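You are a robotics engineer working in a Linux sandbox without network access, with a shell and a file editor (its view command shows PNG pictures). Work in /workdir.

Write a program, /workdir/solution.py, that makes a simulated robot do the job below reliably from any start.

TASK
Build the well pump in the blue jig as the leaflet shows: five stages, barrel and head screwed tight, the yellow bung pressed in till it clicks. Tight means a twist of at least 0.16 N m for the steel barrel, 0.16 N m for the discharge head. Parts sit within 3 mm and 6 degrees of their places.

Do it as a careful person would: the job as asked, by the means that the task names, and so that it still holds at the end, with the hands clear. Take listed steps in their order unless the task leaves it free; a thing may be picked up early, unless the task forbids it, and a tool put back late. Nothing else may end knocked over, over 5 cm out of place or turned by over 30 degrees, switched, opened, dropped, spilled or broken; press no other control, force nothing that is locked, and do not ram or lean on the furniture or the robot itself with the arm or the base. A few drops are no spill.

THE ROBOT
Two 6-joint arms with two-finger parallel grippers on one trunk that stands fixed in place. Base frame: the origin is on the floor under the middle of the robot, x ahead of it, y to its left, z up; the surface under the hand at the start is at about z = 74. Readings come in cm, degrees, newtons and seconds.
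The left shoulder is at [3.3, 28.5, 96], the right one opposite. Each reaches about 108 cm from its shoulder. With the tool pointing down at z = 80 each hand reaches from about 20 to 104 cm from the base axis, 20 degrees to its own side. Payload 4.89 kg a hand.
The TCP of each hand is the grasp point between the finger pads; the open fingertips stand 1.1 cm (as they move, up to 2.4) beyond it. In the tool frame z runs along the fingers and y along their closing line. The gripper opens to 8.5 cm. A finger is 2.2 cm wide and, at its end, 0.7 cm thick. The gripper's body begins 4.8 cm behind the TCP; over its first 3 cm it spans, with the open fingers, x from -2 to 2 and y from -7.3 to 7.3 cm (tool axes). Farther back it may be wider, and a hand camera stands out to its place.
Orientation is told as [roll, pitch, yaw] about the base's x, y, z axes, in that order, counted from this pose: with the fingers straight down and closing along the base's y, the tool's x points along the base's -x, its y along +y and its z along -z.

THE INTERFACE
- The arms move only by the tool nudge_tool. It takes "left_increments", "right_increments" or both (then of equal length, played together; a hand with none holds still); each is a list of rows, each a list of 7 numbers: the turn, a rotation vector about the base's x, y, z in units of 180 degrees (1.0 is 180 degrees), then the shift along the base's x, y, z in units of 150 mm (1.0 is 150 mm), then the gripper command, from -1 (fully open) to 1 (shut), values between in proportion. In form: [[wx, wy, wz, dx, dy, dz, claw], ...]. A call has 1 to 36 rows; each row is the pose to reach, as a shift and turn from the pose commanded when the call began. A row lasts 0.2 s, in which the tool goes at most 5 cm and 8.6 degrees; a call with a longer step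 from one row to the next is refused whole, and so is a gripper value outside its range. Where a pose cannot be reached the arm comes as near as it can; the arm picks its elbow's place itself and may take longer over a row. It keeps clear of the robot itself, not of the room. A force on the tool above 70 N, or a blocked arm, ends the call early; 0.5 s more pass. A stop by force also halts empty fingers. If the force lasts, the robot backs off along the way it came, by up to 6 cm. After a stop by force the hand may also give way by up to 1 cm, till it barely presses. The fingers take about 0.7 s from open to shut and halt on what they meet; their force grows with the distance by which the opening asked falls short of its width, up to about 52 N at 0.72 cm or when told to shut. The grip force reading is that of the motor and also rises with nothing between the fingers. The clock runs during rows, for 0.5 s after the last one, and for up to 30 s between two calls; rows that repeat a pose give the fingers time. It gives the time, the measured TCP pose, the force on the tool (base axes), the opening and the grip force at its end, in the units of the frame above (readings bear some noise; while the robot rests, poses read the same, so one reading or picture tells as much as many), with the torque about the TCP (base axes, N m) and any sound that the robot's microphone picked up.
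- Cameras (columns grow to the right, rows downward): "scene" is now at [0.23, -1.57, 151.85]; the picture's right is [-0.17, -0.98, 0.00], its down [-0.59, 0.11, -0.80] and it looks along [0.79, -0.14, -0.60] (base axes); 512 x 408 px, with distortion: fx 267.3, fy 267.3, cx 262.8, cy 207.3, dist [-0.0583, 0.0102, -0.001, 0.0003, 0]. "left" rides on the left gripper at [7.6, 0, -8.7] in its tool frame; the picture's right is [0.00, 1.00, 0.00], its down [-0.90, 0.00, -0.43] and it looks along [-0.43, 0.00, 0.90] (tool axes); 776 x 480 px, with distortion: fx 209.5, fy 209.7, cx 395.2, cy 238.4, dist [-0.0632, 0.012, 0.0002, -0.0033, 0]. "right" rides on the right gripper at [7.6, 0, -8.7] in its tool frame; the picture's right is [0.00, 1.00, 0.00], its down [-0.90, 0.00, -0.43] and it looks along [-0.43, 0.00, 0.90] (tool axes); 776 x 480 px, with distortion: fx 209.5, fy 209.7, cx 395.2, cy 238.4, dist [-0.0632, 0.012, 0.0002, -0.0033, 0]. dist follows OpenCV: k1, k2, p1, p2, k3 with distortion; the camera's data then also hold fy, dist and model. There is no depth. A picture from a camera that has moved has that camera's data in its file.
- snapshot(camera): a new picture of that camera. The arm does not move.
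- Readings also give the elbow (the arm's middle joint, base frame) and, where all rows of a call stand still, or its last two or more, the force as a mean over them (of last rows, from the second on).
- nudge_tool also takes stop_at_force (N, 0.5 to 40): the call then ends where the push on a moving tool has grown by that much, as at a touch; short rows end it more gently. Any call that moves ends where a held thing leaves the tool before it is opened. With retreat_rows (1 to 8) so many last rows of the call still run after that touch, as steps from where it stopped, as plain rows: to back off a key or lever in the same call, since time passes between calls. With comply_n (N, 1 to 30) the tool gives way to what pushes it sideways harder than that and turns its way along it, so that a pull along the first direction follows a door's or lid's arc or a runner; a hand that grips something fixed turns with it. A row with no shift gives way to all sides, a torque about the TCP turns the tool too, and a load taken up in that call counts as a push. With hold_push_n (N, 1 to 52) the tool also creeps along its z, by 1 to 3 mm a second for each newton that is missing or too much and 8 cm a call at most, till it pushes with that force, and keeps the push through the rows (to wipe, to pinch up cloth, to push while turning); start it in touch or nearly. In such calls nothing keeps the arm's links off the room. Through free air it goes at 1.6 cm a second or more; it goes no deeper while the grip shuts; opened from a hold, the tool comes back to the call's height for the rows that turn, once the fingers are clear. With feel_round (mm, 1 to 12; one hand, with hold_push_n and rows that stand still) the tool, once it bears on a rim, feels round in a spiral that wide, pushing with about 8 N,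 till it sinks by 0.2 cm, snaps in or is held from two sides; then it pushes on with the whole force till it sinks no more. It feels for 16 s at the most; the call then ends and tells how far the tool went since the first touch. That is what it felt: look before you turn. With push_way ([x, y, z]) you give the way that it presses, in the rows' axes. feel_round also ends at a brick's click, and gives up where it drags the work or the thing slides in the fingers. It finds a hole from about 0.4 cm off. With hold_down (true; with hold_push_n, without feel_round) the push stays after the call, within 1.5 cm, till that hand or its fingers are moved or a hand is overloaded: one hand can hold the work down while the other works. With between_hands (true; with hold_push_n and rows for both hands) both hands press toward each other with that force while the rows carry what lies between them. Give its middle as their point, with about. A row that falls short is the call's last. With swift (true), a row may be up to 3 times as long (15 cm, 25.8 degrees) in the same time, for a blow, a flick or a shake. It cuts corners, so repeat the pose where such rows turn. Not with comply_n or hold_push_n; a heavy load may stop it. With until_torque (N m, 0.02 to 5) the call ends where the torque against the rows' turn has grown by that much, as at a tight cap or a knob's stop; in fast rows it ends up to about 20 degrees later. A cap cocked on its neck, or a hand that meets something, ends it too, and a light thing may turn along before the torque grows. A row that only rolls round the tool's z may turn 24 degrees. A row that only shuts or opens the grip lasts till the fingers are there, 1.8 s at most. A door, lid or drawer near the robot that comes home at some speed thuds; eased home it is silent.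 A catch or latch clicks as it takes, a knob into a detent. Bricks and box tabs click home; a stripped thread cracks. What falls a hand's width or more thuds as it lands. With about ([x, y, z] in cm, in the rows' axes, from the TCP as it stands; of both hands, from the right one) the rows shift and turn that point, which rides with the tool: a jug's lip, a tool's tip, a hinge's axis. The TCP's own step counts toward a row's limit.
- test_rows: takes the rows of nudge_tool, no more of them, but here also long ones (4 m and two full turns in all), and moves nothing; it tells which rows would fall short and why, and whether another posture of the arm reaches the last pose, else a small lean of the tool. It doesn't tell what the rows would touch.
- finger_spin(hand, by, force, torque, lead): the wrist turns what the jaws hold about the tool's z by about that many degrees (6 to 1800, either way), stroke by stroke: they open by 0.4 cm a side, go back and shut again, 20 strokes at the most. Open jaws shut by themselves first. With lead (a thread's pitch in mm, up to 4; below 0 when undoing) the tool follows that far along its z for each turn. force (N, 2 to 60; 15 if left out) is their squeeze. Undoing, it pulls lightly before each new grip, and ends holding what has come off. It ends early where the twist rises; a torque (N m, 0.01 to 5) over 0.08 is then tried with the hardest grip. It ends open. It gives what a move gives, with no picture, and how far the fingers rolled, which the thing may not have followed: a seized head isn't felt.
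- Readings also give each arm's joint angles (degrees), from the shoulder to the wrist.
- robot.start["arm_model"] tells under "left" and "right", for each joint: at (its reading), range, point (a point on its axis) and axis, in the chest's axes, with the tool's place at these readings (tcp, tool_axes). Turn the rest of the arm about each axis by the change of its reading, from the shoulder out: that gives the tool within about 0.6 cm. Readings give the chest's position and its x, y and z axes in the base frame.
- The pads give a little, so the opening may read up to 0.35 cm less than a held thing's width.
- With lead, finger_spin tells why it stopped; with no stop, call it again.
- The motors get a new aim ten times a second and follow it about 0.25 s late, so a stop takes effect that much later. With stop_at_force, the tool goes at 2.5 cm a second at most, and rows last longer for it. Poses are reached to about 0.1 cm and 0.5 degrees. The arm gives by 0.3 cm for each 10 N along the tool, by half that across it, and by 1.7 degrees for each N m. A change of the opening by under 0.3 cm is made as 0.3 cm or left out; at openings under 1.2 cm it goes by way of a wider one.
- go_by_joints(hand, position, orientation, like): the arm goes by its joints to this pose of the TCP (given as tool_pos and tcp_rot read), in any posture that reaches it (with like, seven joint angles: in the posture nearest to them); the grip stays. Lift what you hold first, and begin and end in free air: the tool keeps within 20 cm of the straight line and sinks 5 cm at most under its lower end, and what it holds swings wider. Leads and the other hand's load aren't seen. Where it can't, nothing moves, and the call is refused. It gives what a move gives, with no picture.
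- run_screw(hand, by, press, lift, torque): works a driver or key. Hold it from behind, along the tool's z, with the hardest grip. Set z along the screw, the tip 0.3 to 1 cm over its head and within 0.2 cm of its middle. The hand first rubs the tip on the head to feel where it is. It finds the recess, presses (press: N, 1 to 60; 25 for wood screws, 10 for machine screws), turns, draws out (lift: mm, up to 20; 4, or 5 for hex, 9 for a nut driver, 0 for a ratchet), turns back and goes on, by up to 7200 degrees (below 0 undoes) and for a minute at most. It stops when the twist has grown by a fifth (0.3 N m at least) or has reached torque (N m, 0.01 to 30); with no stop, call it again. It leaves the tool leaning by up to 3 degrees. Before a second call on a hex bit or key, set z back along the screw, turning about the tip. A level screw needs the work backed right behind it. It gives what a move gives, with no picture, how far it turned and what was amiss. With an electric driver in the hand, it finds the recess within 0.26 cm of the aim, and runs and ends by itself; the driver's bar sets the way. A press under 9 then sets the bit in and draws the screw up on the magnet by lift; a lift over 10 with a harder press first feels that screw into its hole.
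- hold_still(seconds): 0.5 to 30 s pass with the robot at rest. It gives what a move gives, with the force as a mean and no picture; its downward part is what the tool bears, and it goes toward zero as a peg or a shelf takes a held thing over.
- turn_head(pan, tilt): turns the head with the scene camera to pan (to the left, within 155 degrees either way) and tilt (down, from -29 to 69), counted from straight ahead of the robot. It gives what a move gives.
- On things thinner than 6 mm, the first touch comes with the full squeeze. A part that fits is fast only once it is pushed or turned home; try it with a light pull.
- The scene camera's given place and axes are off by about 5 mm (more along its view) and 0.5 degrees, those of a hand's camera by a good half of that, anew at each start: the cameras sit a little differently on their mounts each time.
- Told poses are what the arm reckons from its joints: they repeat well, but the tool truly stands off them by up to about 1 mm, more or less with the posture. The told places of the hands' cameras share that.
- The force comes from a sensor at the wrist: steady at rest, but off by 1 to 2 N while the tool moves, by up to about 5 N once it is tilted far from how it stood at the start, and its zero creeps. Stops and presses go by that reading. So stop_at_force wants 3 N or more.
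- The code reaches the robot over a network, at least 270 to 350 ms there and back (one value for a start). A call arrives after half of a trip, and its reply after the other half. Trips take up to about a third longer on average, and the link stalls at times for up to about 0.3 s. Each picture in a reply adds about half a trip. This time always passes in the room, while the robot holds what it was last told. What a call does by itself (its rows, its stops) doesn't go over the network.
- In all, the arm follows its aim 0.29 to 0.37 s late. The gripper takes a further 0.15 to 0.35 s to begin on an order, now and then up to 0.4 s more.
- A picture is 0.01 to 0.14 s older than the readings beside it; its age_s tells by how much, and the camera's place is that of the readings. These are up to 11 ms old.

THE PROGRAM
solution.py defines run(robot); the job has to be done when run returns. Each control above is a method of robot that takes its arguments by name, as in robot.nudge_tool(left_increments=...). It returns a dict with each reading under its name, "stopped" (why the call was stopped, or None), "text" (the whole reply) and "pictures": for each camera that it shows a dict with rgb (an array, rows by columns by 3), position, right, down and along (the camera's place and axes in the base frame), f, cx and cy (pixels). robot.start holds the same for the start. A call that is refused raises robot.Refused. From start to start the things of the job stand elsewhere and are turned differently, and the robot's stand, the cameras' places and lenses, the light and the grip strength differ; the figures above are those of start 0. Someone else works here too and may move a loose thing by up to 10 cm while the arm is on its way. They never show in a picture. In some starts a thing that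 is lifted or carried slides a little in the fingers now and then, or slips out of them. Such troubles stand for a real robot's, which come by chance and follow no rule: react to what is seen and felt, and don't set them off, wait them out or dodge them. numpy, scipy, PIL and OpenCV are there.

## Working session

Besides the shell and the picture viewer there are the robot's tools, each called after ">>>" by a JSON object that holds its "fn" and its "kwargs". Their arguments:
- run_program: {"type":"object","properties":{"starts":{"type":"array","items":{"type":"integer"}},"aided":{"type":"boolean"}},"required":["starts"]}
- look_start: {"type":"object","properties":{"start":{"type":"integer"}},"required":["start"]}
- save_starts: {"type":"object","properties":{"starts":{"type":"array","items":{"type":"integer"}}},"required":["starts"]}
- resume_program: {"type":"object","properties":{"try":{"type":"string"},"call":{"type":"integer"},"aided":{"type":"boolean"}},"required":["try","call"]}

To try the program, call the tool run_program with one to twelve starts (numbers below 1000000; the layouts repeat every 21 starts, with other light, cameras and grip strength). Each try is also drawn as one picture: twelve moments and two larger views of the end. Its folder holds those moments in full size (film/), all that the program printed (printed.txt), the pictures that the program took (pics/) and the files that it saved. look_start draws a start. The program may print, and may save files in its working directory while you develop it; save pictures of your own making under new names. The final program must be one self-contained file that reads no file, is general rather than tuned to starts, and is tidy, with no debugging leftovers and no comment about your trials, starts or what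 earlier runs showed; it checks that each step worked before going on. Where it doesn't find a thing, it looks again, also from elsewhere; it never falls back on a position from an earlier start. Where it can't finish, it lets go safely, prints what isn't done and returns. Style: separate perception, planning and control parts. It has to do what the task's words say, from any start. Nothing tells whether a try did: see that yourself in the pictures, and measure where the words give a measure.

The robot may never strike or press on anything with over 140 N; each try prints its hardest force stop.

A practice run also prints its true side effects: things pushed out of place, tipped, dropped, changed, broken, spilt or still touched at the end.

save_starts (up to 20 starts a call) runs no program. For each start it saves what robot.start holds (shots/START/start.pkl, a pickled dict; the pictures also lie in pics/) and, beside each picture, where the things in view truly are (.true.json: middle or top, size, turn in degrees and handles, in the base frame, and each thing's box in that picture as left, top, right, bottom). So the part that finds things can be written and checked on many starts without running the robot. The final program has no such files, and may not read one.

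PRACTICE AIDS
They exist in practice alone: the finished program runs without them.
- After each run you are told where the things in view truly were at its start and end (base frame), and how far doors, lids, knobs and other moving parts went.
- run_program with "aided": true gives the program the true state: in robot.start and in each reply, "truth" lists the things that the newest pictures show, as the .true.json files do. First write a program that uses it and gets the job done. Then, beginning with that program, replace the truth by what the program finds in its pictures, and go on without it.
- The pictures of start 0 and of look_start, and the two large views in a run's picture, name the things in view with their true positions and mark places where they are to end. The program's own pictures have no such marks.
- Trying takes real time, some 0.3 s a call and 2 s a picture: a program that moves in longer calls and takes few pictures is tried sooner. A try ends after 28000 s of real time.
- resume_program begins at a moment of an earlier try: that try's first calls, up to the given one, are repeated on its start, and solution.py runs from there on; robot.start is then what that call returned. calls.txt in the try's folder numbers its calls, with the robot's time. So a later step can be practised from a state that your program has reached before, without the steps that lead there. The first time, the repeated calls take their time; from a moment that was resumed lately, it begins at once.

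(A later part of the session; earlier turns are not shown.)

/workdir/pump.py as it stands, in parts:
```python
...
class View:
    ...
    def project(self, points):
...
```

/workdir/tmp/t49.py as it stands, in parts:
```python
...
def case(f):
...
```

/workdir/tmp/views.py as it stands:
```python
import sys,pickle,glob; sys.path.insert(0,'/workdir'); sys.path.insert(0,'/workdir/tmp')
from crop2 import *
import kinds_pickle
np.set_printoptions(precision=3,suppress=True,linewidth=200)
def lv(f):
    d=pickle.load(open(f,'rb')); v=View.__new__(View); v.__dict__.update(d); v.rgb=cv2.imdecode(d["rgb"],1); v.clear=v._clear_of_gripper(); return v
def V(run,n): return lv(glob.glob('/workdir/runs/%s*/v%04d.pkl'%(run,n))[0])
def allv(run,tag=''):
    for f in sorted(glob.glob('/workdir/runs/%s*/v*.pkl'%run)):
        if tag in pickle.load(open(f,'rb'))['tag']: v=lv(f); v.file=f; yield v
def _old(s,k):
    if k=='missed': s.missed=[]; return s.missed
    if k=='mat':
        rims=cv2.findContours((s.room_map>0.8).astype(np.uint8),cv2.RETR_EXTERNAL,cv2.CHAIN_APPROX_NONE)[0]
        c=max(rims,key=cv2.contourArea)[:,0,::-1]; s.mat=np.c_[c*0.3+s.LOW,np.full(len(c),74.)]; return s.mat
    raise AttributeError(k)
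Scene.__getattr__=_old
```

>>> {"fn": "run_program", "kwargs": {"starts": [126,147,148,149,150,151,152,153,154,155,156,157], "aided": true}}

```text
start 126: the program ran to its end; ended at 385 s after 204 calls; force stops 0; side effects: none; picture: runs/033_start126/film.png
truly, at the start (base frame, cm): suction housing middle [81.4, 21.5, 76.6], turned -124.0 degrees; strainer band middle [81.3, -25.9, 75.0], turned 156.0 degrees; pump shaft middle [94.5, 20.0, 81.4], turned -90.0 degrees; stage impeller middle [103.3, 24.0, 74.8], turned 178.0 degrees; stage diffuser middle [71.8, -13.0, 75.0], turned 26.0 degrees; stage impeller middle [87.4, 44.8, 74.8], turned -8.0 degrees; stage diffuser middle [66.6, -34.1, 75.0], turned -56.0 degrees; stage impeller middle [82.4, 33.4, 74.8], turned -172.0 degrees; stage diffuser middle [68.3, -46.3, 75.0], turned -163.0 degrees; stage impeller middle [91.2, -15.6, 74.8], turned 88.0 degrees; stage diffuser middle [68.8, -22.2, 75.0], turned -116.0 degrees; stage impeller middle [104.3, 34.7, 74.8], turned -39.0 degrees; stage diffuser middle [79.0, -36.2, 75.0], turned -157.0 degrees; bronze bush middle [74.6, 11.4, 74.7], turned 11.0 degrees; valve seat middle [74.5, 2.5, 75.0], turned -2.0 degrees; valve poppet middle [72.8, 32.6, 74.9], turned -143.0 degrees
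truly, at the end (base frame, cm): suction housing middle [86.0, -5.0, 77.6], turned -90.0 degrees; strainer band middle [86.1, -5.0, 77.6], turned 170.0 degrees; pump shaft middle [86.1, -5.0, 83.2], turned -131.0 degrees; stage impeller middle [103.3, 24.0, 74.8], turned 178.0 degrees; stage diffuser middle [71.8, -13.0, 75.0], turned 26.0 degrees; stage impeller middle [87.4, 44.8, 74.8], turned -8.0 degrees; stage diffuser middle [66.6, -34.1, 75.0], turned -56.0 degrees; stage impeller middle [82.4, 33.4, 74.8], turned -172.0 degrees; stage diffuser middle [68.3, -46.3, 75.0], turned -163.0 degrees; stage impeller middle [91.2, -15.6, 74.8], turned 88.0 degrees; stage diffuser middle [68.8, -22.2, 75.0], turned -116.0 degrees; stage impeller middle [104.3, 34.7, 74.8], turned -39.0 degrees; stage diffuser middle [79.0, -36.2, 75.0], turned -157.0 degrees; bronze bush middle [74.6, 11.4, 74.7], turned 11.0 degrees; valve seat middle [74.5, 2.5, 75.0], turned -2.0 degrees; valve poppet middle [72.8, 32.6, 74.9], turned -143.0 degrees
work 2 0.24>0.23
BUILT

start 147: the program ran to its end; ended at 543 s after 295 calls; force stops 0; side effects: none; picture: runs/033_start147/film.png
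truly, at the start (base frame, cm): suction housing middle [81.4, 21.5, 76.6], turned -124.0 degrees; strainer band middle [81.3, -25.9, 75.0], turned 156.0 degrees; pump shaft middle [94.5, 20.0, 81.4], turned -90.0 degrees; stage impeller middle [103.3, 24.0, 74.8], turned 178.0 degrees; stage diffuser middle [71.8, -13.0, 75.0], turned 26.0 degrees; stage impeller middle [87.4, 44.8, 74.8], turned -8.0 degrees; stage diffuser middle [66.6, -34.1, 75.0], turned -56.0 degrees; stage impeller middle [82.4, 33.4, 74.8], turned -172.0 degrees; stage diffuser middle [68.3, -46.3, 75.0], turned -163.0 degrees; stage impeller middle [91.2, -15.6, 74.8], turned 88.0 degrees; stage diffuser middle [68.8, -22.2, 75.0], turned -116.0 degrees; stage impeller middle [104.3, 34.7, 74.8], turned -39.0 degrees; stage diffuser middle [79.0, -36.2, 75.0], turned -157.0 degrees; bronze bush middle [74.6, 11.4, 74.7], turned 11.0 degrees; valve seat middle [74.5, 2.5, 75.0], turned -2.0 degrees; valve poppet middle [72.8, 32.6, 74.9], turned -143.0 degrees
truly, at the end (base frame, cm): suction housing middle [86.0, -5.0, 77.6], turned -90.0 degrees; strainer band middle [86.1, -5.0, 77.6], turned -124.0 degrees; pump shaft middle [86.0, -5.1, 83.2], turned -130.0 degrees; stage impeller middle [103.3, 24.0, 74.8], turned 178.0 degrees; stage diffuser middle [71.8, -13.0, 75.0], turned 26.0 degrees; stage impeller middle [87.4, 44.8, 74.8], turned -8.0 degrees; stage diffuser middle [66.6, -34.1, 75.0], turned -56.0 degrees; stage impeller middle [82.4, 33.4, 74.8], turned -172.0 degrees; stage diffuser middle [68.3, -46.3, 75.0], turned -163.0 degrees; stage impeller middle [91.2, -15.6, 74.8], turned 88.0 degrees; stage diffuser middle [68.8, -22.2, 75.0], turned -116.0 degrees;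 stage impeller middle [104.3, 34.7, 74.8], turned -39.0 degrees; stage diffuser middle [79.0, -36.2, 75.0], turned -157.0 degrees; bronze bush middle [74.6, 11.4, 74.7], turned 11.0 degrees; valve seat middle [74.5, 2.5, 75.0], turned -2.0 degrees; valve poppet middle [72.8, 32.6, 74.9], turned -143.0 degrees
Taking a part anew: the pump shaft has slid in the fingers.
BUILT

start 148: the program ran to its end; ended at 416 s after 239 calls; force stops 0; side effects: none; picture: runs/033_start148/film.png
truly, at the start (base frame, cm): suction housing middle [88.2, -9.5, 76.6], turned 162.0 degrees; strainer band middle [77.8, -6.0, 75.0], turned -147.0 degrees; pump shaft middle [94.5, 30.0, 81.4], turned -90.0 degrees; stage impeller middle [72.1, 17.5, 74.8], turned -35.0 degrees; stage diffuser middle [68.1, -4.4, 75.0], turned -135.0 degrees; stage impeller middle [85.3, 22.4, 74.8], turned -180.0 degrees; stage diffuser middle [76.7, -19.3, 75.0], turned -57.0 degrees; stage impeller middle [80.7, 31.0, 74.8], turned -9.0 degrees; stage diffuser middle [85.7, -40.8, 75.0], turned -53.0 degrees; stage impeller middle [95.3, 48.1, 74.8], turned -29.0 degrees; stage diffuser middle [65.3, -18.2, 75.0], turned -158.0 degrees; stage impeller middle [90.1, 37.2, 74.8], turned -159.0 degrees; stage diffuser middle [70.2, -33.3, 75.0], turned 79.0 degrees; bronze bush middle [65.3, 24.4, 74.7], turned 164.0 degrees; valve seat middle [96.7, 19.4, 75.0], turned 52.0 degrees; valve poppet middle [103.9, 38.2, 74.9], turned 111.0 degrees
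truly, at the end (base frame, cm): suction housing middle [86.0, 5.0, 77.6], turned 180.0 degrees; strainer band middle [86.0, 5.0, 77.6], turned -151.0 degrees; pump shaft middle [86.0, 5.0, 83.2], turned -124.0 degrees; stage impeller middle [72.1, 17.5, 74.8], turned -35.0 degrees; stage diffuser middle [68.1, -4.4, 75.0], turned -135.0 degrees; stage impeller middle [85.3, 22.4, 74.8], turned -180.0 degrees; stage diffuser middle [76.7, -19.3, 75.0], turned -57.0 degrees; stage impeller middle [80.7, 31.0, 74.8], turned -9.0 degrees; stage diffuser middle [85.7, -40.8, 75.0], turned -53.0 degrees; stage impeller middle [95.3, 48.1, 74.8], turned -29.0 degrees; stage diffuser middle [65.3, -18.2, 75.0], turned -158.0 degrees; stage impeller middle [90.1, 37.2, 74.8], turned -159.0 degrees; stage diffuser middle [70.2, -33.3, 75.0], turned 79.0 degrees; bronze bush middle [65.3, 24.4, 74.7], turned 164.0 degrees; valve seat middle [96.7, 19.4, 75.0], turned 52.0 degrees; valve poppet middle [103.9, 38.2, 74.9], turned 111.0 degrees
Taking a part anew: the pump shaft has slid in the fingers.
BUILT

start 149: the program ran to its end; ended at 488 s after 282 calls; force stops 0; side effects: none; picture: runs/033_start149/film.png
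truly, at the start (base frame, cm): suction housing middle [88.6, 15.7, 76.6], turned -175.0 degrees; strainer band middle [75.3, 3.6, 75.0], turned -91.0 degrees; pump shaft middle [94.5, 25.0, 81.4], turned -90.0 degrees; stage impeller middle [77.0, 12.4, 74.8], turned -60.0 degrees; stage diffuser middle [86.7, -26.0, 75.0], turned -155.0 degrees; stage impeller middle [72.5, -3.9, 74.8], turned -180.0 degrees; stage diffuser middle [72.4, -39.7, 75.0], turned -24.0 degrees; stage impeller middle [94.8, 40.2, 74.8], turned 85.0 degrees; stage diffuser middle [77.7, -21.3, 75.0], turned -92.0 degrees; stage impeller middle [72.5, 31.5, 74.8], turned 88.0 degrees; stage diffuser middle [89.8, -34.7, 75.0], turned 97.0 degrees; stage impeller middle [83.9, 48.1, 74.8], turned -74.0 degrees; stage diffuser middle [99.6, -25.6, 75.0], turned -85.0 degrees; bronze bush middle [97.9, 45.7, 74.7], turned -150.0 degrees; valve seat middle [83.9, 30.6, 75.0], turned -94.0 degrees; valve poppet middle [67.9, 21.4, 74.9], turned 80.0 degrees
truly, at the end (base frame, cm): suction housing middle [86.0, 0.0, 77.6], turned 180.0 degrees; strainer band middle [86.0, 0.0, 77.6], turned -90.0 degrees; pump shaft middle [86.0, 0.1, 83.2], turned -130.0 degrees; stage impeller middle [77.0, 12.4, 74.8], turned -60.0 degrees; stage diffuser middle [86.7, -26.0, 75.0], turned -155.0 degrees; stage impeller middle [65.0, -0.1, 74.8], turned -171.0 degrees; stage diffuser middle [72.4, -39.7, 75.0], turned -24.0 degrees; stage impeller middle [94.8, 40.2, 74.8], turned 85.0 degrees; stage diffuser middle [77.7, -21.3, 75.0], turned -92.0 degrees; stage impeller middle [72.5, 31.5, 74.8], turned 88.0 degrees; stage diffuser middle [89.8, -34.7, 75.0], turned 97.0 degrees; stage impeller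 middle [83.9, 48.1, 74.8], turned -74.0 degrees; stage diffuser middle [99.6, -25.6, 75.0], turned -85.0 degrees; bronze bush middle [97.9, 45.7, 74.7], turned -150.0 degrees; valve seat middle [83.9, 30.6, 75.0], turned -94.0 degrees; valve poppet middle [67.9, 21.4, 74.9], turned 80.0 degrees
Looking for a part: the suction housing has slipped out of the fingers.
Taking a part anew: the pump shaft has slid in the fingers.
BUILT

start 150: the program ran to its end; ended at 580 s after 315 calls; force stops 0; side effects: none; picture: runs/033_start150/film.png
truly, at the start (base frame, cm): suction housing middle [78.8, 18.3, 76.6], turned 82.0 degrees; strainer band middle [97.6, -11.5, 75.0], turned 82.0 degrees; pump shaft middle [94.5, 25.0, 81.4], turned -90.0 degrees; stage impeller middle [65.2, -10.2, 74.8], turned -12.0 degrees; stage diffuser middle [84.0, -27.4, 75.0], turned 18.0 degrees; stage impeller middle [68.6, 37.1, 74.8], turned -124.0 degrees; stage diffuser middle [66.6, -37.3, 75.0], turned -45.0 degrees; stage impeller middle [75.8, 28.5, 74.8], turned 4.0 degrees; stage diffuser middle [67.3, 3.5, 75.0], turned 173.0 degrees; stage impeller middle [89.8, 19.8, 74.8], turned -88.0 degrees; stage diffuser middle [87.6, -37.0, 75.0], turned -122.0 degrees; stage impeller middle [78.1, 9.1, 74.8], turned 77.0 degrees; stage diffuser middle [68.0, -24.3, 75.0], turned 0.0 degrees; bronze bush middle [73.7, 2.8, 74.7], turned -105.0 degrees; valve seat middle [96.3, 12.4, 75.0], turned -10.0 degrees; valve poppet middle [88.6, 12.6, 74.9], turned 53.0 degrees
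truly, at the end (base frame, cm): suction housing middle [86.0, 0.0, 77.6], turned 90.0 degrees; strainer band middle [86.1, 0.0, 77.6], turned 91.0 degrees; pump shaft middle [84.9, 5.5, 82.0], turned -146.0 degrees; stage impeller middle [65.2, -10.2, 74.8], turned -12.0 degrees; stage diffuser middle [84.0, -27.4, 75.0], turned 18.0 degrees; stage impeller middle [68.6, 37.1, 74.8], turned -124.0 degrees; stage diffuser middle [66.6, -37.3, 75.0], turned -45.0 degrees; stage impeller middle [75.8, 28.5, 74.8], turned 4.0 degrees; stage diffuser middle [67.3, 3.5, 75.0], turned 173.0 degrees; stage impeller middle [89.8, 19.8, 74.8], turned -88.0 degrees; stage diffuser middle [87.6, -37.0, 75.0], turned -122.0 degrees; stage impeller middle [78.1, 9.1, 74.8], turned 77.0 degrees; stage diffuser middle [68.0, -24.3, 75.0], turned 0.0 degrees; bronze bush middle [73.7, 2.8, 74.7], turned -105.0 degrees; valve seat middle [96.3, 12.4, 75.0], turned -10.0 degrees; valve poppet middle [88.6, 12.6, 74.9], turned 53.0 degrees
Looking for a part: the pump shaft has slipped out of the fingers.
STOPPED 313 2 no way to take the pump shaft

start 151: the program ran to its end; ended at 762 s after 416 calls; force stops 0; side effects: none; picture: runs/033_start151/film.png
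truly, at the start (base frame, cm): suction housing middle [95.9, 4.3, 76.6], turned 89.0 degrees; strainer band middle [66.9, 8.8, 75.0], turned 39.0 degrees; pump shaft middle [94.5, 30.0, 81.4], turned -90.0 degrees; stage impeller middle [81.7, -12.3, 74.8], turned -103.0 degrees; stage diffuser middle [98.2, -39.8, 75.0], turned -161.0 degrees; stage impeller middle [85.1, 47.9, 74.8], turned 12.0 degrees; stage diffuser middle [72.5, -16.8, 75.0], turned -94.0 degrees; stage impeller middle [67.9, 28.5, 74.8], turned 23.0 degrees; stage diffuser middle [65.9, -41.5, 75.0], turned -41.0 degrees; stage impeller middle [81.0, 33.8, 74.8], turned -136.0 degrees; stage diffuser middle [66.8, -7.9, 75.0], turned -115.0 degrees; stage impeller middle [73.7, 44.8, 74.8], turned 144.0 degrees; stage diffuser middle [85.9, -24.8, 75.0], turned -37.0 degrees; bronze bush middle [77.5, 18.8, 74.7], turned -30.0 degrees; valve seat middle [85.0, 21.8, 75.0], turned -31.0 degrees; valve poppet middle [95.0, 15.9, 74.9], turned -32.0 degrees
truly, at the end (base frame, cm): suction housing middle [86.0, 4.9, 77.6], turned 90.0 degrees; strainer band middle [86.1, 4.9, 77.6], turned 43.0 degrees; pump shaft middle [80.8, 6.8, 75.8], turned 110.0 degrees; stage impeller middle [81.7, -12.3, 74.8], turned -103.0 degrees; stage diffuser middle [98.2, -39.8, 75.0], turned -161.0 degrees; stage impeller middle [85.1, 47.9, 74.8], turned 12.0 degrees; stage diffuser middle [72.5, -16.8, 75.0], turned -94.0 degrees; stage impeller middle [67.9, 28.5, 74.8], turned 23.0 degrees; stage diffuser middle [65.9, -41.5, 75.0], turned -41.0 degrees; stage impeller middle [81.0, 33.8, 74.8], turned -136.0 degrees; stage diffuser middle [66.8, -7.9, 75.0], turned -115.0 degrees; stage impeller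 middle [73.7, 44.8, 74.8], turned 144.0 degrees; stage diffuser middle [85.9, -24.8, 75.0], turned -37.0 degrees; valve seat middle [85.0, 21.8, 75.0], turned -31.0 degrees; valve poppet middle [95.0, 15.9, 74.9], turned -32.0 degrees; valve spring middle [89.0, 54.1, 74.8], turned 90.0 degrees
Looking for a part: the pump shaft has slipped out of the fingers.
STOPPED 415 2 the pump shaft could not be taken up

start 152: the program ran to its end; ended at 504 s after 280 calls; force stops 0; side effects: none; picture: runs/033_start152/film.png
truly, at the start (base frame, cm): suction housing middle [96.2, 37.0, 76.6], turned 7.0 degrees; strainer band middle [68.1, -9.2, 75.0], turned 67.0 degrees; pump shaft middle [94.5, 25.0, 81.4], turned -90.0 degrees; stage impeller middle [74.6, -0.3, 74.8], turned -101.0 degrees; stage diffuser middle [96.0, -2.9, 75.0], turned -116.0 degrees; stage impeller middle [104.4, 29.9, 74.8], turned 98.0 degrees; stage diffuser middle [105.2, -25.3, 75.0], turned 137.0 degrees; stage impeller middle [76.2, 10.1, 74.8], turned -27.0 degrees; stage diffuser middle [83.4, -13.2, 75.0], turned -28.0 degrees; stage impeller middle [85.3, 33.5, 74.8], turned 95.0 degrees; stage diffuser middle [66.1, 2.4, 75.0], turned -77.0 degrees; stage impeller middle [66.6, 30.0, 74.8], turned 21.0 degrees; stage diffuser middle [92.4, -31.3, 75.0], turned 77.0 degrees; bronze bush middle [69.6, 37.4, 74.7], turned -92.0 degrees; valve seat middle [87.6, 17.7, 75.0], turned 105.0 degrees; valve poppet middle [65.4, 44.6, 74.9], turned -160.0 degrees
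truly, at the end (base frame, cm): suction housing middle [86.0, 0.0, 77.6], turned -1.0 degrees; strainer band middle [86.1, 0.0, 77.6], turned 67.0 degrees; pump shaft middle [86.0, 0.0, 83.2], turned 113.0 degrees; stage impeller middle [74.6, -0.3, 74.8], turned -101.0 degrees; stage diffuser middle [96.0, -2.9, 75.0], turned -116.0 degrees; stage impeller middle [104.4, 29.9, 74.8], turned 98.0 degrees; stage diffuser middle [105.2, -25.3, 75.0], turned 137.0 degrees; stage impeller middle [76.2, 10.1, 74.8], turned -27.0 degrees; stage diffuser middle [83.4, -13.2, 75.0], turned -28.0 degrees; stage impeller middle [85.3, 33.5, 74.8], turned 95.0 degrees; stage diffuser middle [66.1, 2.4, 75.0], turned -77.0 degrees; stage impeller middle [66.6, 30.0, 74.8], turned 21.0 degrees; stage diffuser middle [92.4, -31.3, 75.0], turned 77.0 degrees; valve seat middle [87.6, 17.7, 75.0], turned 105.0 degrees; valve poppet middle [65.4, 44.6, 74.9], turned -160.0 degrees; steel barrel middle [78.8, -44.1, 77.0], turned 10.0 degrees
work 0 0.99>0.13
Looking for a part: the pump shaft has slipped out of the fingers.
BUILT

start 153: the program ran to its end; ended at 682 s after 382 calls; force stops 0; side effects: none; picture: runs/033_start153/film.png
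truly, at the start (base frame, cm): suction housing middle [90.1, 1.5, 76.6], turned 17.0 degrees; strainer band middle [78.1, -26.9, 75.0], turned 140.0 degrees; pump shaft middle [94.5, 15.0, 81.4], turned -90.0 degrees; stage impeller middle [75.4, 25.5, 74.8], turned 161.0 degrees; stage diffuser middle [67.3, -22.5, 75.0], turned 113.0 degrees; stage impeller middle [85.1, 24.3, 74.8], turned 147.0 degrees; stage diffuser middle [89.9, -29.8, 75.0], turned -41.0 degrees; stage impeller middle [97.7, 33.5, 74.8], turned 164.0 degrees; stage diffuser middle [100.7, -30.4, 75.0], turned -94.0 degrees; stage impeller middle [84.2, 36.3, 74.8], turned 37.0 degrees; stage diffuser middle [71.3, -40.3, 75.0], turned 115.0 degrees; stage impeller middle [70.8, 9.8, 74.8], turned -79.0 degrees; stage diffuser middle [94.9, -47.9, 75.0], turned 120.0 degrees; bronze bush middle [79.9, 1.6, 74.7], turned 48.0 degrees; valve seat middle [95.5, -19.5, 75.0], turned 102.0 degrees; valve poppet middle [78.4, 7.3, 74.9], turned 174.0 degrees
truly, at the end (base frame, cm): suction housing middle [86.0, -10.0, 77.6], turned 0.0 degrees; strainer band middle [86.0, -10.0, 77.6], turned 150.0 degrees; pump shaft middle [85.6, -8.5, 87.2], turned -132.0 degrees; stage impeller middle [75.4, 25.5, 74.8], turned 161.0 degrees; stage diffuser middle [67.3, -22.5, 75.0], turned 113.0 degrees; stage impeller middle [85.1, 24.3, 74.8], turned 147.0 degrees; stage diffuser middle [89.9, -29.8, 75.0], turned -41.0 degrees; stage impeller middle [97.7, 33.5, 74.8], turned 164.0 degrees; stage diffuser middle [100.7, -30.4, 75.0], turned -94.0 degrees; stage impeller middle [84.2, 36.3, 74.8], turned 37.0 degrees; stage diffuser middle [71.3, -40.3, 75.0], turned 115.0 degrees; stage impeller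 middle [70.8, 9.8, 74.8], turned -79.0 degrees; stage diffuser middle [94.9, -47.9, 75.0], turned 120.0 degrees; bronze bush middle [79.9, 1.6, 74.7], turned 48.0 degrees; valve seat middle [95.5, -19.5, 75.0], turned 102.0 degrees; valve poppet middle [78.4, 7.3, 74.9], turned 174.0 degrees
Looking for a part: the pump shaft has slipped out of the fingers.
STOPPED 381 2 the pump shaft could not be taken up

start 154: the program ran to its end; ended at 397 s after 220 calls; force stops 0; side effects: none; picture: runs/033_start154/film.png
truly, at the start (base frame, cm): suction housing middle [85.1, -12.2, 76.6], turned -7.0 degrees; strainer band middle [76.5, -17.6, 75.0], turned -80.0 degrees; pump shaft middle [94.5, 25.0, 81.4], turned -90.0 degrees; stage impeller middle [80.7, 18.5, 74.8], turned 4.0 degrees; stage diffuser middle [97.0, -4.7, 75.0], turned 111.0 degrees; stage impeller middle [88.7, 36.4, 74.8], turned 4.0 degrees; stage diffuser middle [98.6, -22.7, 75.0], turned 66.0 degrees; stage impeller middle [111.2, 26.7, 74.8], turned 64.0 degrees; stage diffuser middle [73.4, -0.3, 75.0], turned -140.0 degrees; stage impeller middle [72.5, 33.8, 74.8], turned 113.0 degrees; stage diffuser middle [73.4, -36.6, 75.0], turned -98.0 degrees; stage impeller middle [81.1, 29.6, 74.8], turned -157.0 degrees; stage diffuser middle [77.8, -27.8, 75.0], turned -176.0 degrees; bronze bush middle [66.2, 41.1, 74.7], turned -179.0 degrees; valve seat middle [66.8, 10.5, 75.0], turned -141.0 degrees; valve poppet middle [93.8, 42.7, 74.9], turned -100.0 degrees
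truly, at the end (base frame, cm): suction housing middle [86.0, 0.0, 77.6], turned 0.0 degrees; strainer band middle [86.1, 0.0, 77.6], turned -134.0 degrees; pump shaft middle [86.0, 0.0, 83.2], turned -132.0 degrees; stage impeller middle [80.7, 18.5, 74.8], turned 4.0 degrees; stage diffuser middle [97.0, -4.7, 75.0], turned 111.0 degrees; stage impeller middle [88.7, 36.4, 74.8], turned 4.0 degrees; stage diffuser middle [98.6, -22.7, 75.0], turned 66.0 degrees; stage impeller middle [111.2, 26.7, 74.8], turned 64.0 degrees; stage diffuser middle [73.4, -0.3, 75.0], turned -140.0 degrees; stage impeller middle [72.5, 33.8, 74.8], turned 113.0 degrees; stage diffuser middle [73.4, -36.6, 75.0], turned -98.0 degrees; stage impeller middle [81.1, 29.6, 74.8], turned -157.0 degrees; stage diffuser middle [77.8, -27.8, 75.0], turned -176.0 degrees; bronze bush middle [66.2, 41.1, 74.7], turned -179.0 degrees; valve seat middle [66.8, 10.5, 75.0], turned -141.0 degrees; valve poppet middle [93.8, 42.7, 74.9], turned -100.0 degrees
Looking for a part: the pump shaft has slipped out of the fingers.
BUILT

start 155: the program ran to its end; ended at 912 s after 484 calls; force stops 0; side effects: none; picture: runs/033_start155/film.png
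truly, at the start (base frame, cm): suction housing middle [76.1, 17.6, 76.6], turned 8.0 degrees; strainer band middle [101.6, -36.3, 75.0], turned -179.0 degrees; pump shaft middle [94.5, 30.0, 81.4], turned -90.0 degrees; stage impeller middle [66.4, 16.2, 74.8], turned 42.0 degrees; stage diffuser middle [68.3, -10.5, 75.0], turned -171.0 degrees; stage impeller middle [76.2, 25.4, 74.8], turned 85.0 degrees; stage diffuser middle [94.2, -9.7, 75.0], turned -115.0 degrees; stage impeller middle [65.8, 44.8, 74.8], turned 123.0 degrees; stage diffuser middle [78.9, -30.0, 75.0], turned -99.0 degrees; stage impeller middle [64.8, 24.7, 74.8], turned 73.0 degrees; stage diffuser middle [67.4, -31.1, 75.0], turned 127.0 degrees; stage impeller middle [91.7, 52.1, 74.8], turned 38.0 degrees; stage diffuser middle [92.1, -31.4, 75.0], turned 26.0 degrees; bronze bush middle [89.8, 35.8, 74.7], turned -48.0 degrees; valve seat middle [99.2, 16.1, 75.0], turned 136.0 degrees; valve poppet middle [78.7, 43.9, 74.9], turned 86.0 degrees
truly, at the end (base frame, cm): suction housing middle [86.0, 5.0, 77.6], turned 0.0 degrees; strainer band middle [86.0, 4.9, 77.6], turned -154.0 degrees; pump shaft middle [83.8, 9.7, 82.0], turned -125.0 degrees; stage impeller middle [66.4, 16.2, 74.8], turned 42.0 degrees; stage diffuser middle [68.3, -10.5, 75.0], turned -171.0 degrees; stage impeller middle [76.2, 25.4, 74.8], turned 85.0 degrees; stage diffuser middle [94.2, -9.7, 75.0], turned -115.0 degrees; stage impeller middle [65.8, 44.8, 74.8], turned 123.0 degrees; stage diffuser middle [78.9, -30.0, 75.0], turned -99.0 degrees; stage impeller middle [64.8, 24.7, 74.8], turned 73.0 degrees; stage diffuser middle [67.4, -31.1, 75.0], turned 127.0 degrees; stage impeller middle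 [91.7, 52.1, 74.8], turned 38.0 degrees; stage diffuser middle [92.1, -31.4, 75.0], turned 26.0 degrees; valve seat middle [99.2, 16.1, 75.0], turned 136.0 degrees; valve poppet middle [78.7, 43.9, 74.9], turned 86.0 degrees; valve spring middle [70.0, 52.4, 74.8], turned 93.0 degrees
Looking for a part: the pump shaft has slipped out of the fingers.
STOPPED 483 2 the pump shaft could not be taken up

start 156: the program ran to its end; ended at 704 s after 409 calls; force stops 0; side effects: none; picture: runs/033_start156/film.png
truly, at the start (base frame, cm): suction housing middle [96.1, 13.2, 76.6], turned 19.0 degrees; strainer band middle [70.7, 9.7, 75.0], turned 85.0 degrees; pump shaft middle [94.5, 25.0, 81.4], turned -90.0 degrees; stage impeller middle [99.0, -0.1, 74.8], turned -115.0 degrees; stage diffuser middle [68.8, -24.8, 75.0], turned 6.0 degrees; stage impeller middle [78.3, 47.4, 74.8], turned -63.0 degrees; stage diffuser middle [77.1, -24.1, 75.0], turned -102.0 degrees; stage impeller middle [83.5, 12.7, 74.8], turned -63.0 degrees; stage diffuser middle [74.7, -8.9, 75.0], turned -43.0 degrees; stage impeller middle [70.2, 17.2, 74.8], turned -106.0 degrees; stage diffuser middle [88.1, -53.0, 75.0], turned 149.0 degrees; stage impeller middle [86.4, 39.4, 74.8], turned -65.0 degrees; stage diffuser middle [83.9, -36.2, 75.0], turned 152.0 degrees; bronze bush middle [74.9, 28.0, 74.7], turned -134.0 degrees; valve seat middle [97.5, -16.7, 75.0], turned -63.0 degrees; valve poppet middle [84.4, 30.9, 74.9], turned -5.0 degrees
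truly, at the end (base frame, cm): suction housing middle [86.0, 0.0, 77.6], turned 1.0 degrees; strainer band middle [86.0, 0.0, 77.6], turned 82.0 degrees; pump shaft middle [85.4, 2.0, 87.2], turned -129.0 degrees; stage impeller middle [99.0, -0.1, 74.8], turned -115.0 degrees; stage diffuser middle [68.8, -24.8, 75.0], turned 6.0 degrees; stage impeller middle [78.3, 47.4, 74.8], turned -63.0 degrees; stage diffuser middle [77.1, -24.1, 75.0], turned -102.0 degrees; stage impeller middle [83.5, 12.7, 74.8], turned -63.0 degrees; stage diffuser middle [74.7, -8.9, 75.0], turned -43.0 degrees; stage impeller middle [70.2, 17.2, 74.8], turned -106.0 degrees; stage diffuser middle [88.1, -53.0, 75.0], turned 149.0 degrees; stage impeller middle [86.4, 39.4, 74.8], turned -65.0 degrees; stage diffuser middle [83.9, -36.2, 75.0], turned 152.0 degrees; valve seat middle [97.5, -16.7, 75.0], turned -63.0 degrees; valve poppet middle [84.4, 30.9, 74.9], turned -5.0 degrees; valve spring middle [78.5, 35.7, 74.8], turned 94.0 degrees
Looking for a part: the pump shaft has slipped out of the fingers.
STOPPED 408 2 the pump shaft could not be taken up

start 157: the program ran to its end; ended at 912 s after 486 calls; force stops 0; side effects: none; picture: runs/033_start157/film.png
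truly, at the start (base frame, cm): suction housing middle [82.4, 22.9, 76.6], turned -31.0 degrees; strainer band middle [80.3, -4.4, 75.0], turned 62.0 degrees; pump shaft middle [94.5, 30.0, 81.4], turned -90.0 degrees; stage impeller middle [91.4, -5.3, 74.8], turned -1.0 degrees; stage diffuser middle [74.1, 10.7, 75.0], turned -48.0 degrees; stage impeller middle [80.2, 43.8, 74.8], turned 167.0 degrees; stage diffuser middle [69.4, -2.6, 75.0], turned -83.0 degrees; stage impeller middle [70.0, 19.0, 74.8], turned 178.0 degrees; stage diffuser middle [95.8, -16.0, 75.0], turned -98.0 degrees; stage impeller middle [105.0, 31.6, 74.8], turned 11.0 degrees; stage diffuser middle [83.7, -31.4, 75.0], turned -20.0 degrees; stage impeller middle [84.5, 31.5, 74.8], turned -80.0 degrees; stage diffuser middle [69.3, -27.9, 75.0], turned -49.0 degrees; bronze bush middle [90.9, 14.1, 74.7], turned -74.0 degrees; valve seat middle [94.0, 41.2, 75.0], turned 95.0 degrees; valve poppet middle [74.5, 33.3, 74.9], turned 102.0 degrees
truly, at the end (base frame, cm): suction housing middle [86.0, 5.0, 77.6], turned 0.0 degrees; strainer band middle [86.0, 5.0, 77.6], turned 90.0 degrees; pump shaft middle [83.8, 9.7, 82.0], turned -120.0 degrees; stage impeller middle [91.4, -5.3, 74.8], turned -1.0 degrees; stage diffuser middle [74.1, 10.7, 75.0], turned -48.0 degrees; stage impeller middle [80.2, 43.8, 74.8], turned 167.0 degrees; stage diffuser middle [69.4, -2.6, 75.0], turned -83.0 degrees; stage impeller middle [70.0, 19.0, 74.8], turned 178.0 degrees; stage diffuser middle [95.8, -16.0, 75.0], turned -98.0 degrees; stage impeller middle [105.0, 31.6, 74.8], turned 11.0 degrees; stage diffuser middle [83.7, -31.4, 75.0], turned -20.0 degrees; stage impeller middle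 [84.5, 31.5, 74.8], turned -80.0 degrees; stage diffuser middle [69.3, -27.9, 75.0], turned -49.0 degrees; bronze bush middle [90.9, 14.1, 74.7], turned -74.0 degrees; valve seat middle [94.0, 41.2, 75.0], turned 95.0 degrees; valve poppet middle [74.5, 33.3, 74.9], turned 102.0 degrees
Looking for a part: the pump shaft has slipped out of the fingers.
STOPPED 485 2 the pump shaft could not be taken up
```

```bash
cd /workdir && for s in 150 151 152 153 154 155 156 157; do echo == $s; grep "INJECTED\|SEARCH\|TRACE\|PUT\|set_gap" runs/033_start$s/log.txt | sed -n '/INJECTED/,$p' | cut -c1-210 | sed 's/F \[.*gap/gap/; s/off \[[^]]*\]//' | head -22; done
```

```text
== 150
INJECTED pump shaft [84.57  3.54 81.22] tilt 0
183 t342 l do2/do/let_go/set_gap n1 tcp [84.17  4.46 91.29] az -68  gap 3.48 0.0 
SEARCH 193 pump shaft r20 3s [] gone [] [([84.9, 5.5, 82.0], -146.0, 0, 75.0)]
TRACE 2 193 False
302 t552 l grip/shut/shut_on_flats/set_gap n1 tcp [106.49   6.1   83.82] az -36  gap 0.0 37.9 
303 t554 l grip/shut/shut_on_flats/set_gap n1 tcp [106.49   6.1   83.82] az -36  gap 3.48 0.1 
305 t558 l grip/shut/shut_on_flats/set_gap n1 tcp [106.27   5.71  83.82] az -18  gap 0.0 38.0 
306 t560 l grip/shut/shut_on_flats/set_gap n1 tcp [106.27   5.71  83.82] az -18  gap 3.48 0.1 
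308 t563 l grip/shut/shut_on_flats/set_gap n1 tcp [106.56   6.27  83.83] az -41  gap 0.0 37.9 
309 t565 l grip/shut/shut_on_flats/set_gap n1 tcp [106.56   6.27  83.83] az -41  gap 3.48 0.0 
311 t569 l grip/shut/shut_on_flats/set_gap n1 tcp [106.09   5.83  83.84] az -18  gap 0.0 37.2 
312 t571 l fetch/take/grip/set_gap n1 tcp [106.08   5.83  83.84] az -18  gap 3.48 0.0 
== 151
INJECTED pump shaft [84.3   8.42 81.2 ] tilt 0
200 t368 l do2/do/let_go/set_gap n1 tcp [83.88  9.38 91.29] az -65  gap 3.49 0.0 
SEARCH 210 pump shaft r20 1s [('pump shaft', [100.1, 21.6, 81.0], 0, -93, 0.41, 'S')] gone [] [([80.8, 6.8, 75.8], 110.0, 102, 73.2)]
SEARCH 219 pump shaft r9 1s [] gone [] [([80.8, 6.8, 75.8], 110.0, 102, 73.2)]
TRACE 2 219 False
== 152
INJECTED pump shaft [86.    0.08 80.72] tilt 0
185 t343 l do2/do/let_go/set_gap n1 tcp [85.6   1.03 90.83] az -67  gap 3.48 0.1 
SEARCH 195 pump shaft r20 1s [('pump shaft', [77.8, 8.7, 81.0], 0, 137, 0.55, 'S')] gone [] [([83.0, 11.5, 75.3], -180.0, 97, 73.1)]
SEARCH 204 pump shaft r9 2s [('pump shaft', [83.2, 11.4, 74.7], 92, 108, 0.61, 'T')] gone [] [([83.0, 11.5, 75.3], -180.0, 97, 73.1)]
TRACE 2 204 True
211 t387 l take/grip/shut/set_gap n1 tcp [82.9  12.18 76.79] az -72  gap 0.99 63.8 
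217 t405 l put2/put_down/let_go/set_gap n1 tcp [80.31 49.15 81.51] az -36  gap 3.52 0.0 
SEARCH 228 pump shaft r20 0s [('pump shaft', [81.1, 48.6, 81.0], 0, -135, 0.57, 'S')] gone [] [([81.2, 48.5, 81.0], 145.0, 0, 74.0)]
SEARCH 237 pump shaft r9 0s [('pump shaft', [81.1, 48.7, 81.0], 0, 66, 0.63, 'S')] gone [] [([81.2, 48.5, 81.0], 145.0, 0, 74.0)]
PUT pump shaft lean 66 [(array([81.13, 48.68, 81.  ]), 0)]
248 t451 l grip/shut/shut_on_flats/set_gap n1 tcp [80.23 49.21 84.13] az -36  gap 0.99 63.5 
273 t492 l rel2/release/let_go/set_gap n1 tcp [85.63  0.97 86.31] az -68  gap 3.52 0.1 
== 153
INJECTED pump shaft [ 86.06 -10.09  80.65] tilt 0
183 t327 l do2/do/let_go/set_gap n1 tcp [85.7  -8.96 90.66] az -73  gap 3.56 0.0 
SEARCH 193 pump shaft r20 2s [] gone [] [([85.6, -8.5, 87.2], -132.0, 0, 80.2)]
TRACE 2 193 False
364 t650 l grip/shut/shut_on_flats/set_gap n1 tcp [83.79 23.75 84.06] az -54  gap 0.0 40.4 
365 t652 l grip/shut/shut_on_flats/set_gap n1 tcp [83.79 23.76 84.06] az -54  gap 3.48 0.0 
367 t655 l grip/shut/shut_on_flats/set_gap n1 tcp [83.54 23.47 84.09] az -34  gap 0.0 40.3 
368 t657 l grip/shut/shut_on_flats/set_gap n1 tcp [83.54 23.47 84.09] az -34  gap 3.48 0.1 
370 t661 l grip/shut/shut_on_flats/set_gap n1 tcp [84.04 23.88 84.07] az -74  gap 0.0 40.0 
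371 t662 l grip/shut/shut_on_flats/set_gap n1 tcp [84.04 23.88 84.07] az -74  gap 3.48 0.0 
373 t666 l grip/shut/shut_on_flats/set_gap n1 tcp [83.64 23.64 84.08] az -44  gap 0.0 40.4 
374 t668 l fetch/take/grip/set_gap n1 tcp [83.64 23.64 84.08] az -44  gap 3.48 0.0 
== 154
INJECTED pump shaft [85.96 -0.04 80.7 ] tilt 0
184 t327 l do2/do/let_go/set_gap n1 tcp [85.63  1.01 90.83] az -68  gap 3.47 0.1 
TRACE 2 194 True
203 t367 r grip/shut/shut_on_flats/set_gap n1 tcp [85.56 -1.07 86.22] az 67  gap 1.12 55.3 
204 t368 r grip/shut/shut_on_flats/set_gap n1 tcp [85.56 -1.07 86.22] az 67  gap 3.53 0.0 
206 t372 r grip/shut/shut_on_flats/set_gap n1 tcp [85.95 -1.16 86.25] az 87  gap 1.12 54.4 
207 t374 r grip/shut/shut_on_flats/set_gap n1 tcp [85.95 -1.16 86.25] az 87  gap 3.53 0.1 
209 t378 r grip/shut/shut_on_flats/set_gap n1 tcp [85.29 -0.86 86.27] az 47  gap 0.99 54.5 
213 t385 r rel2/release/let_go/set_gap n1 tcp [85.29 -0.88 86.27] az 47  gap 3.53 0.0 
== 155
INJECTED pump shaft [84.32  8.43 81.2 ] tilt 0
182 t342 l do2/do/let_go/set_gap n1 tcp [83.89  9.44 91.29] az -65  gap 3.47 0.1 
SEARCH 192 pump shaft r20 3s [('pump shaft', [83.8, 9.5, 81.0], 0, 0, 0.35, 'T')] gone [] [([83.8, 9.7, 82.0], -125.0, 0, 75.0)]
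SEARCH 201 pump shaft r9 2s [] gone [] [([83.8, 9.7, 82.0], -125.0, 0, 75.0)]
TRACE 2 201 False
== 156
INJECTED pump shaft [85.95  0.   80.69] tilt 0
192 t327 l do2/do/let_go/set_gap n1 tcp [85.62  0.93 90.78] az -67  gap 3.53 0.0 
SEARCH 202 pump shaft r20 0s [('pump shaft', [84.5, 10.9, 81.0], 0, 100, 0.47, 'S')] gone [] [([85.4, 2.0, 87.2], -129.0, 0, 80.2)]
SEARCH 212 pump shaft r9 1s [] gone [] [([85.4, 2.0, 87.2], -129.0, 0, 80.2)]
TRACE 2 212 False
== 157
INJECTED pump shaft [84.27  8.57 81.21] tilt 0
188 t356 l do2/do/let_go/set_gap n1 tcp [83.87  9.57 91.34] az -65  gap 3.48 0.0 
SEARCH 198 pump shaft r20 2s [] gone [] [([83.8, 9.7, 82.0], -120.0, 0, 75.0)]
TRACE 2 198 False
```

```bash
cd /workdir && cat > tmp/t91.py <<'P'
import sys; sys.path.insert(0,'/workdir/tmp')
from t49 import *
rows=[]
for a in sys.argv[1:]:
    st,n=a.split('_'); f=glob.glob('runs/03[3-9]_start%s/search_%s.pkl'%(st,n))[-1]
    s,kind,place,views,mine,wrong=case(f); c=np.array(mine[0]['centre']); print(a,mine[0],len(views)); ims=[]
    for v in (views*3)[:3]:
        p=v.project(c).astype(int); x0=int(np.clip(p[0]-80,0,616)); y0=int(np.clip(p[1]-60,0,360))
        ims.append(cv2.resize(v.rgb[y0:y0+120,x0:x0+160].astype(np.uint8),None,fx=3,fy=3,interpolation=cv2.INTER_CUBIC))
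    rows.append(np.hstack(ims))
cv2.imwrite('tmp/a.png',np.vstack(rows)[:,:,::-1])
P
python3 tmp/t91.py 150_193 151_210 153_193 155_201
```

```text
150_193 {'name': 'pump shaft', 'centre': [84.9, 5.5, 82.0], 'size': [2.0, 2.0, 14.0], 'yaw': -146.0, 'tilt': 0, 'foot_top_z': [75.0, 89.0]} 3
151_210 {'name': 'pump shaft', 'centre': [80.8, 6.8, 75.8], 'size': [2.0, 2.0, 14.0], 'yaw': 110.0, 'tilt': 102, 'foot_top_z': [73.2, 78.5]} 3
153_193 {'name': 'pump shaft', 'centre': [85.6, -8.5, 87.2], 'size': [2.0, 2.0, 14.0], 'yaw': -132.0, 'tilt': 0, 'foot_top_z': [80.2, 94.2]} 3
155_201 {'name': 'pump shaft', 'centre': [83.8, 9.7, 82.0], 'size': [2.0, 2.0, 14.0], 'yaw': -125.0, 'tilt': 0, 'foot_top_z': [75.0, 89.0]} 3
```

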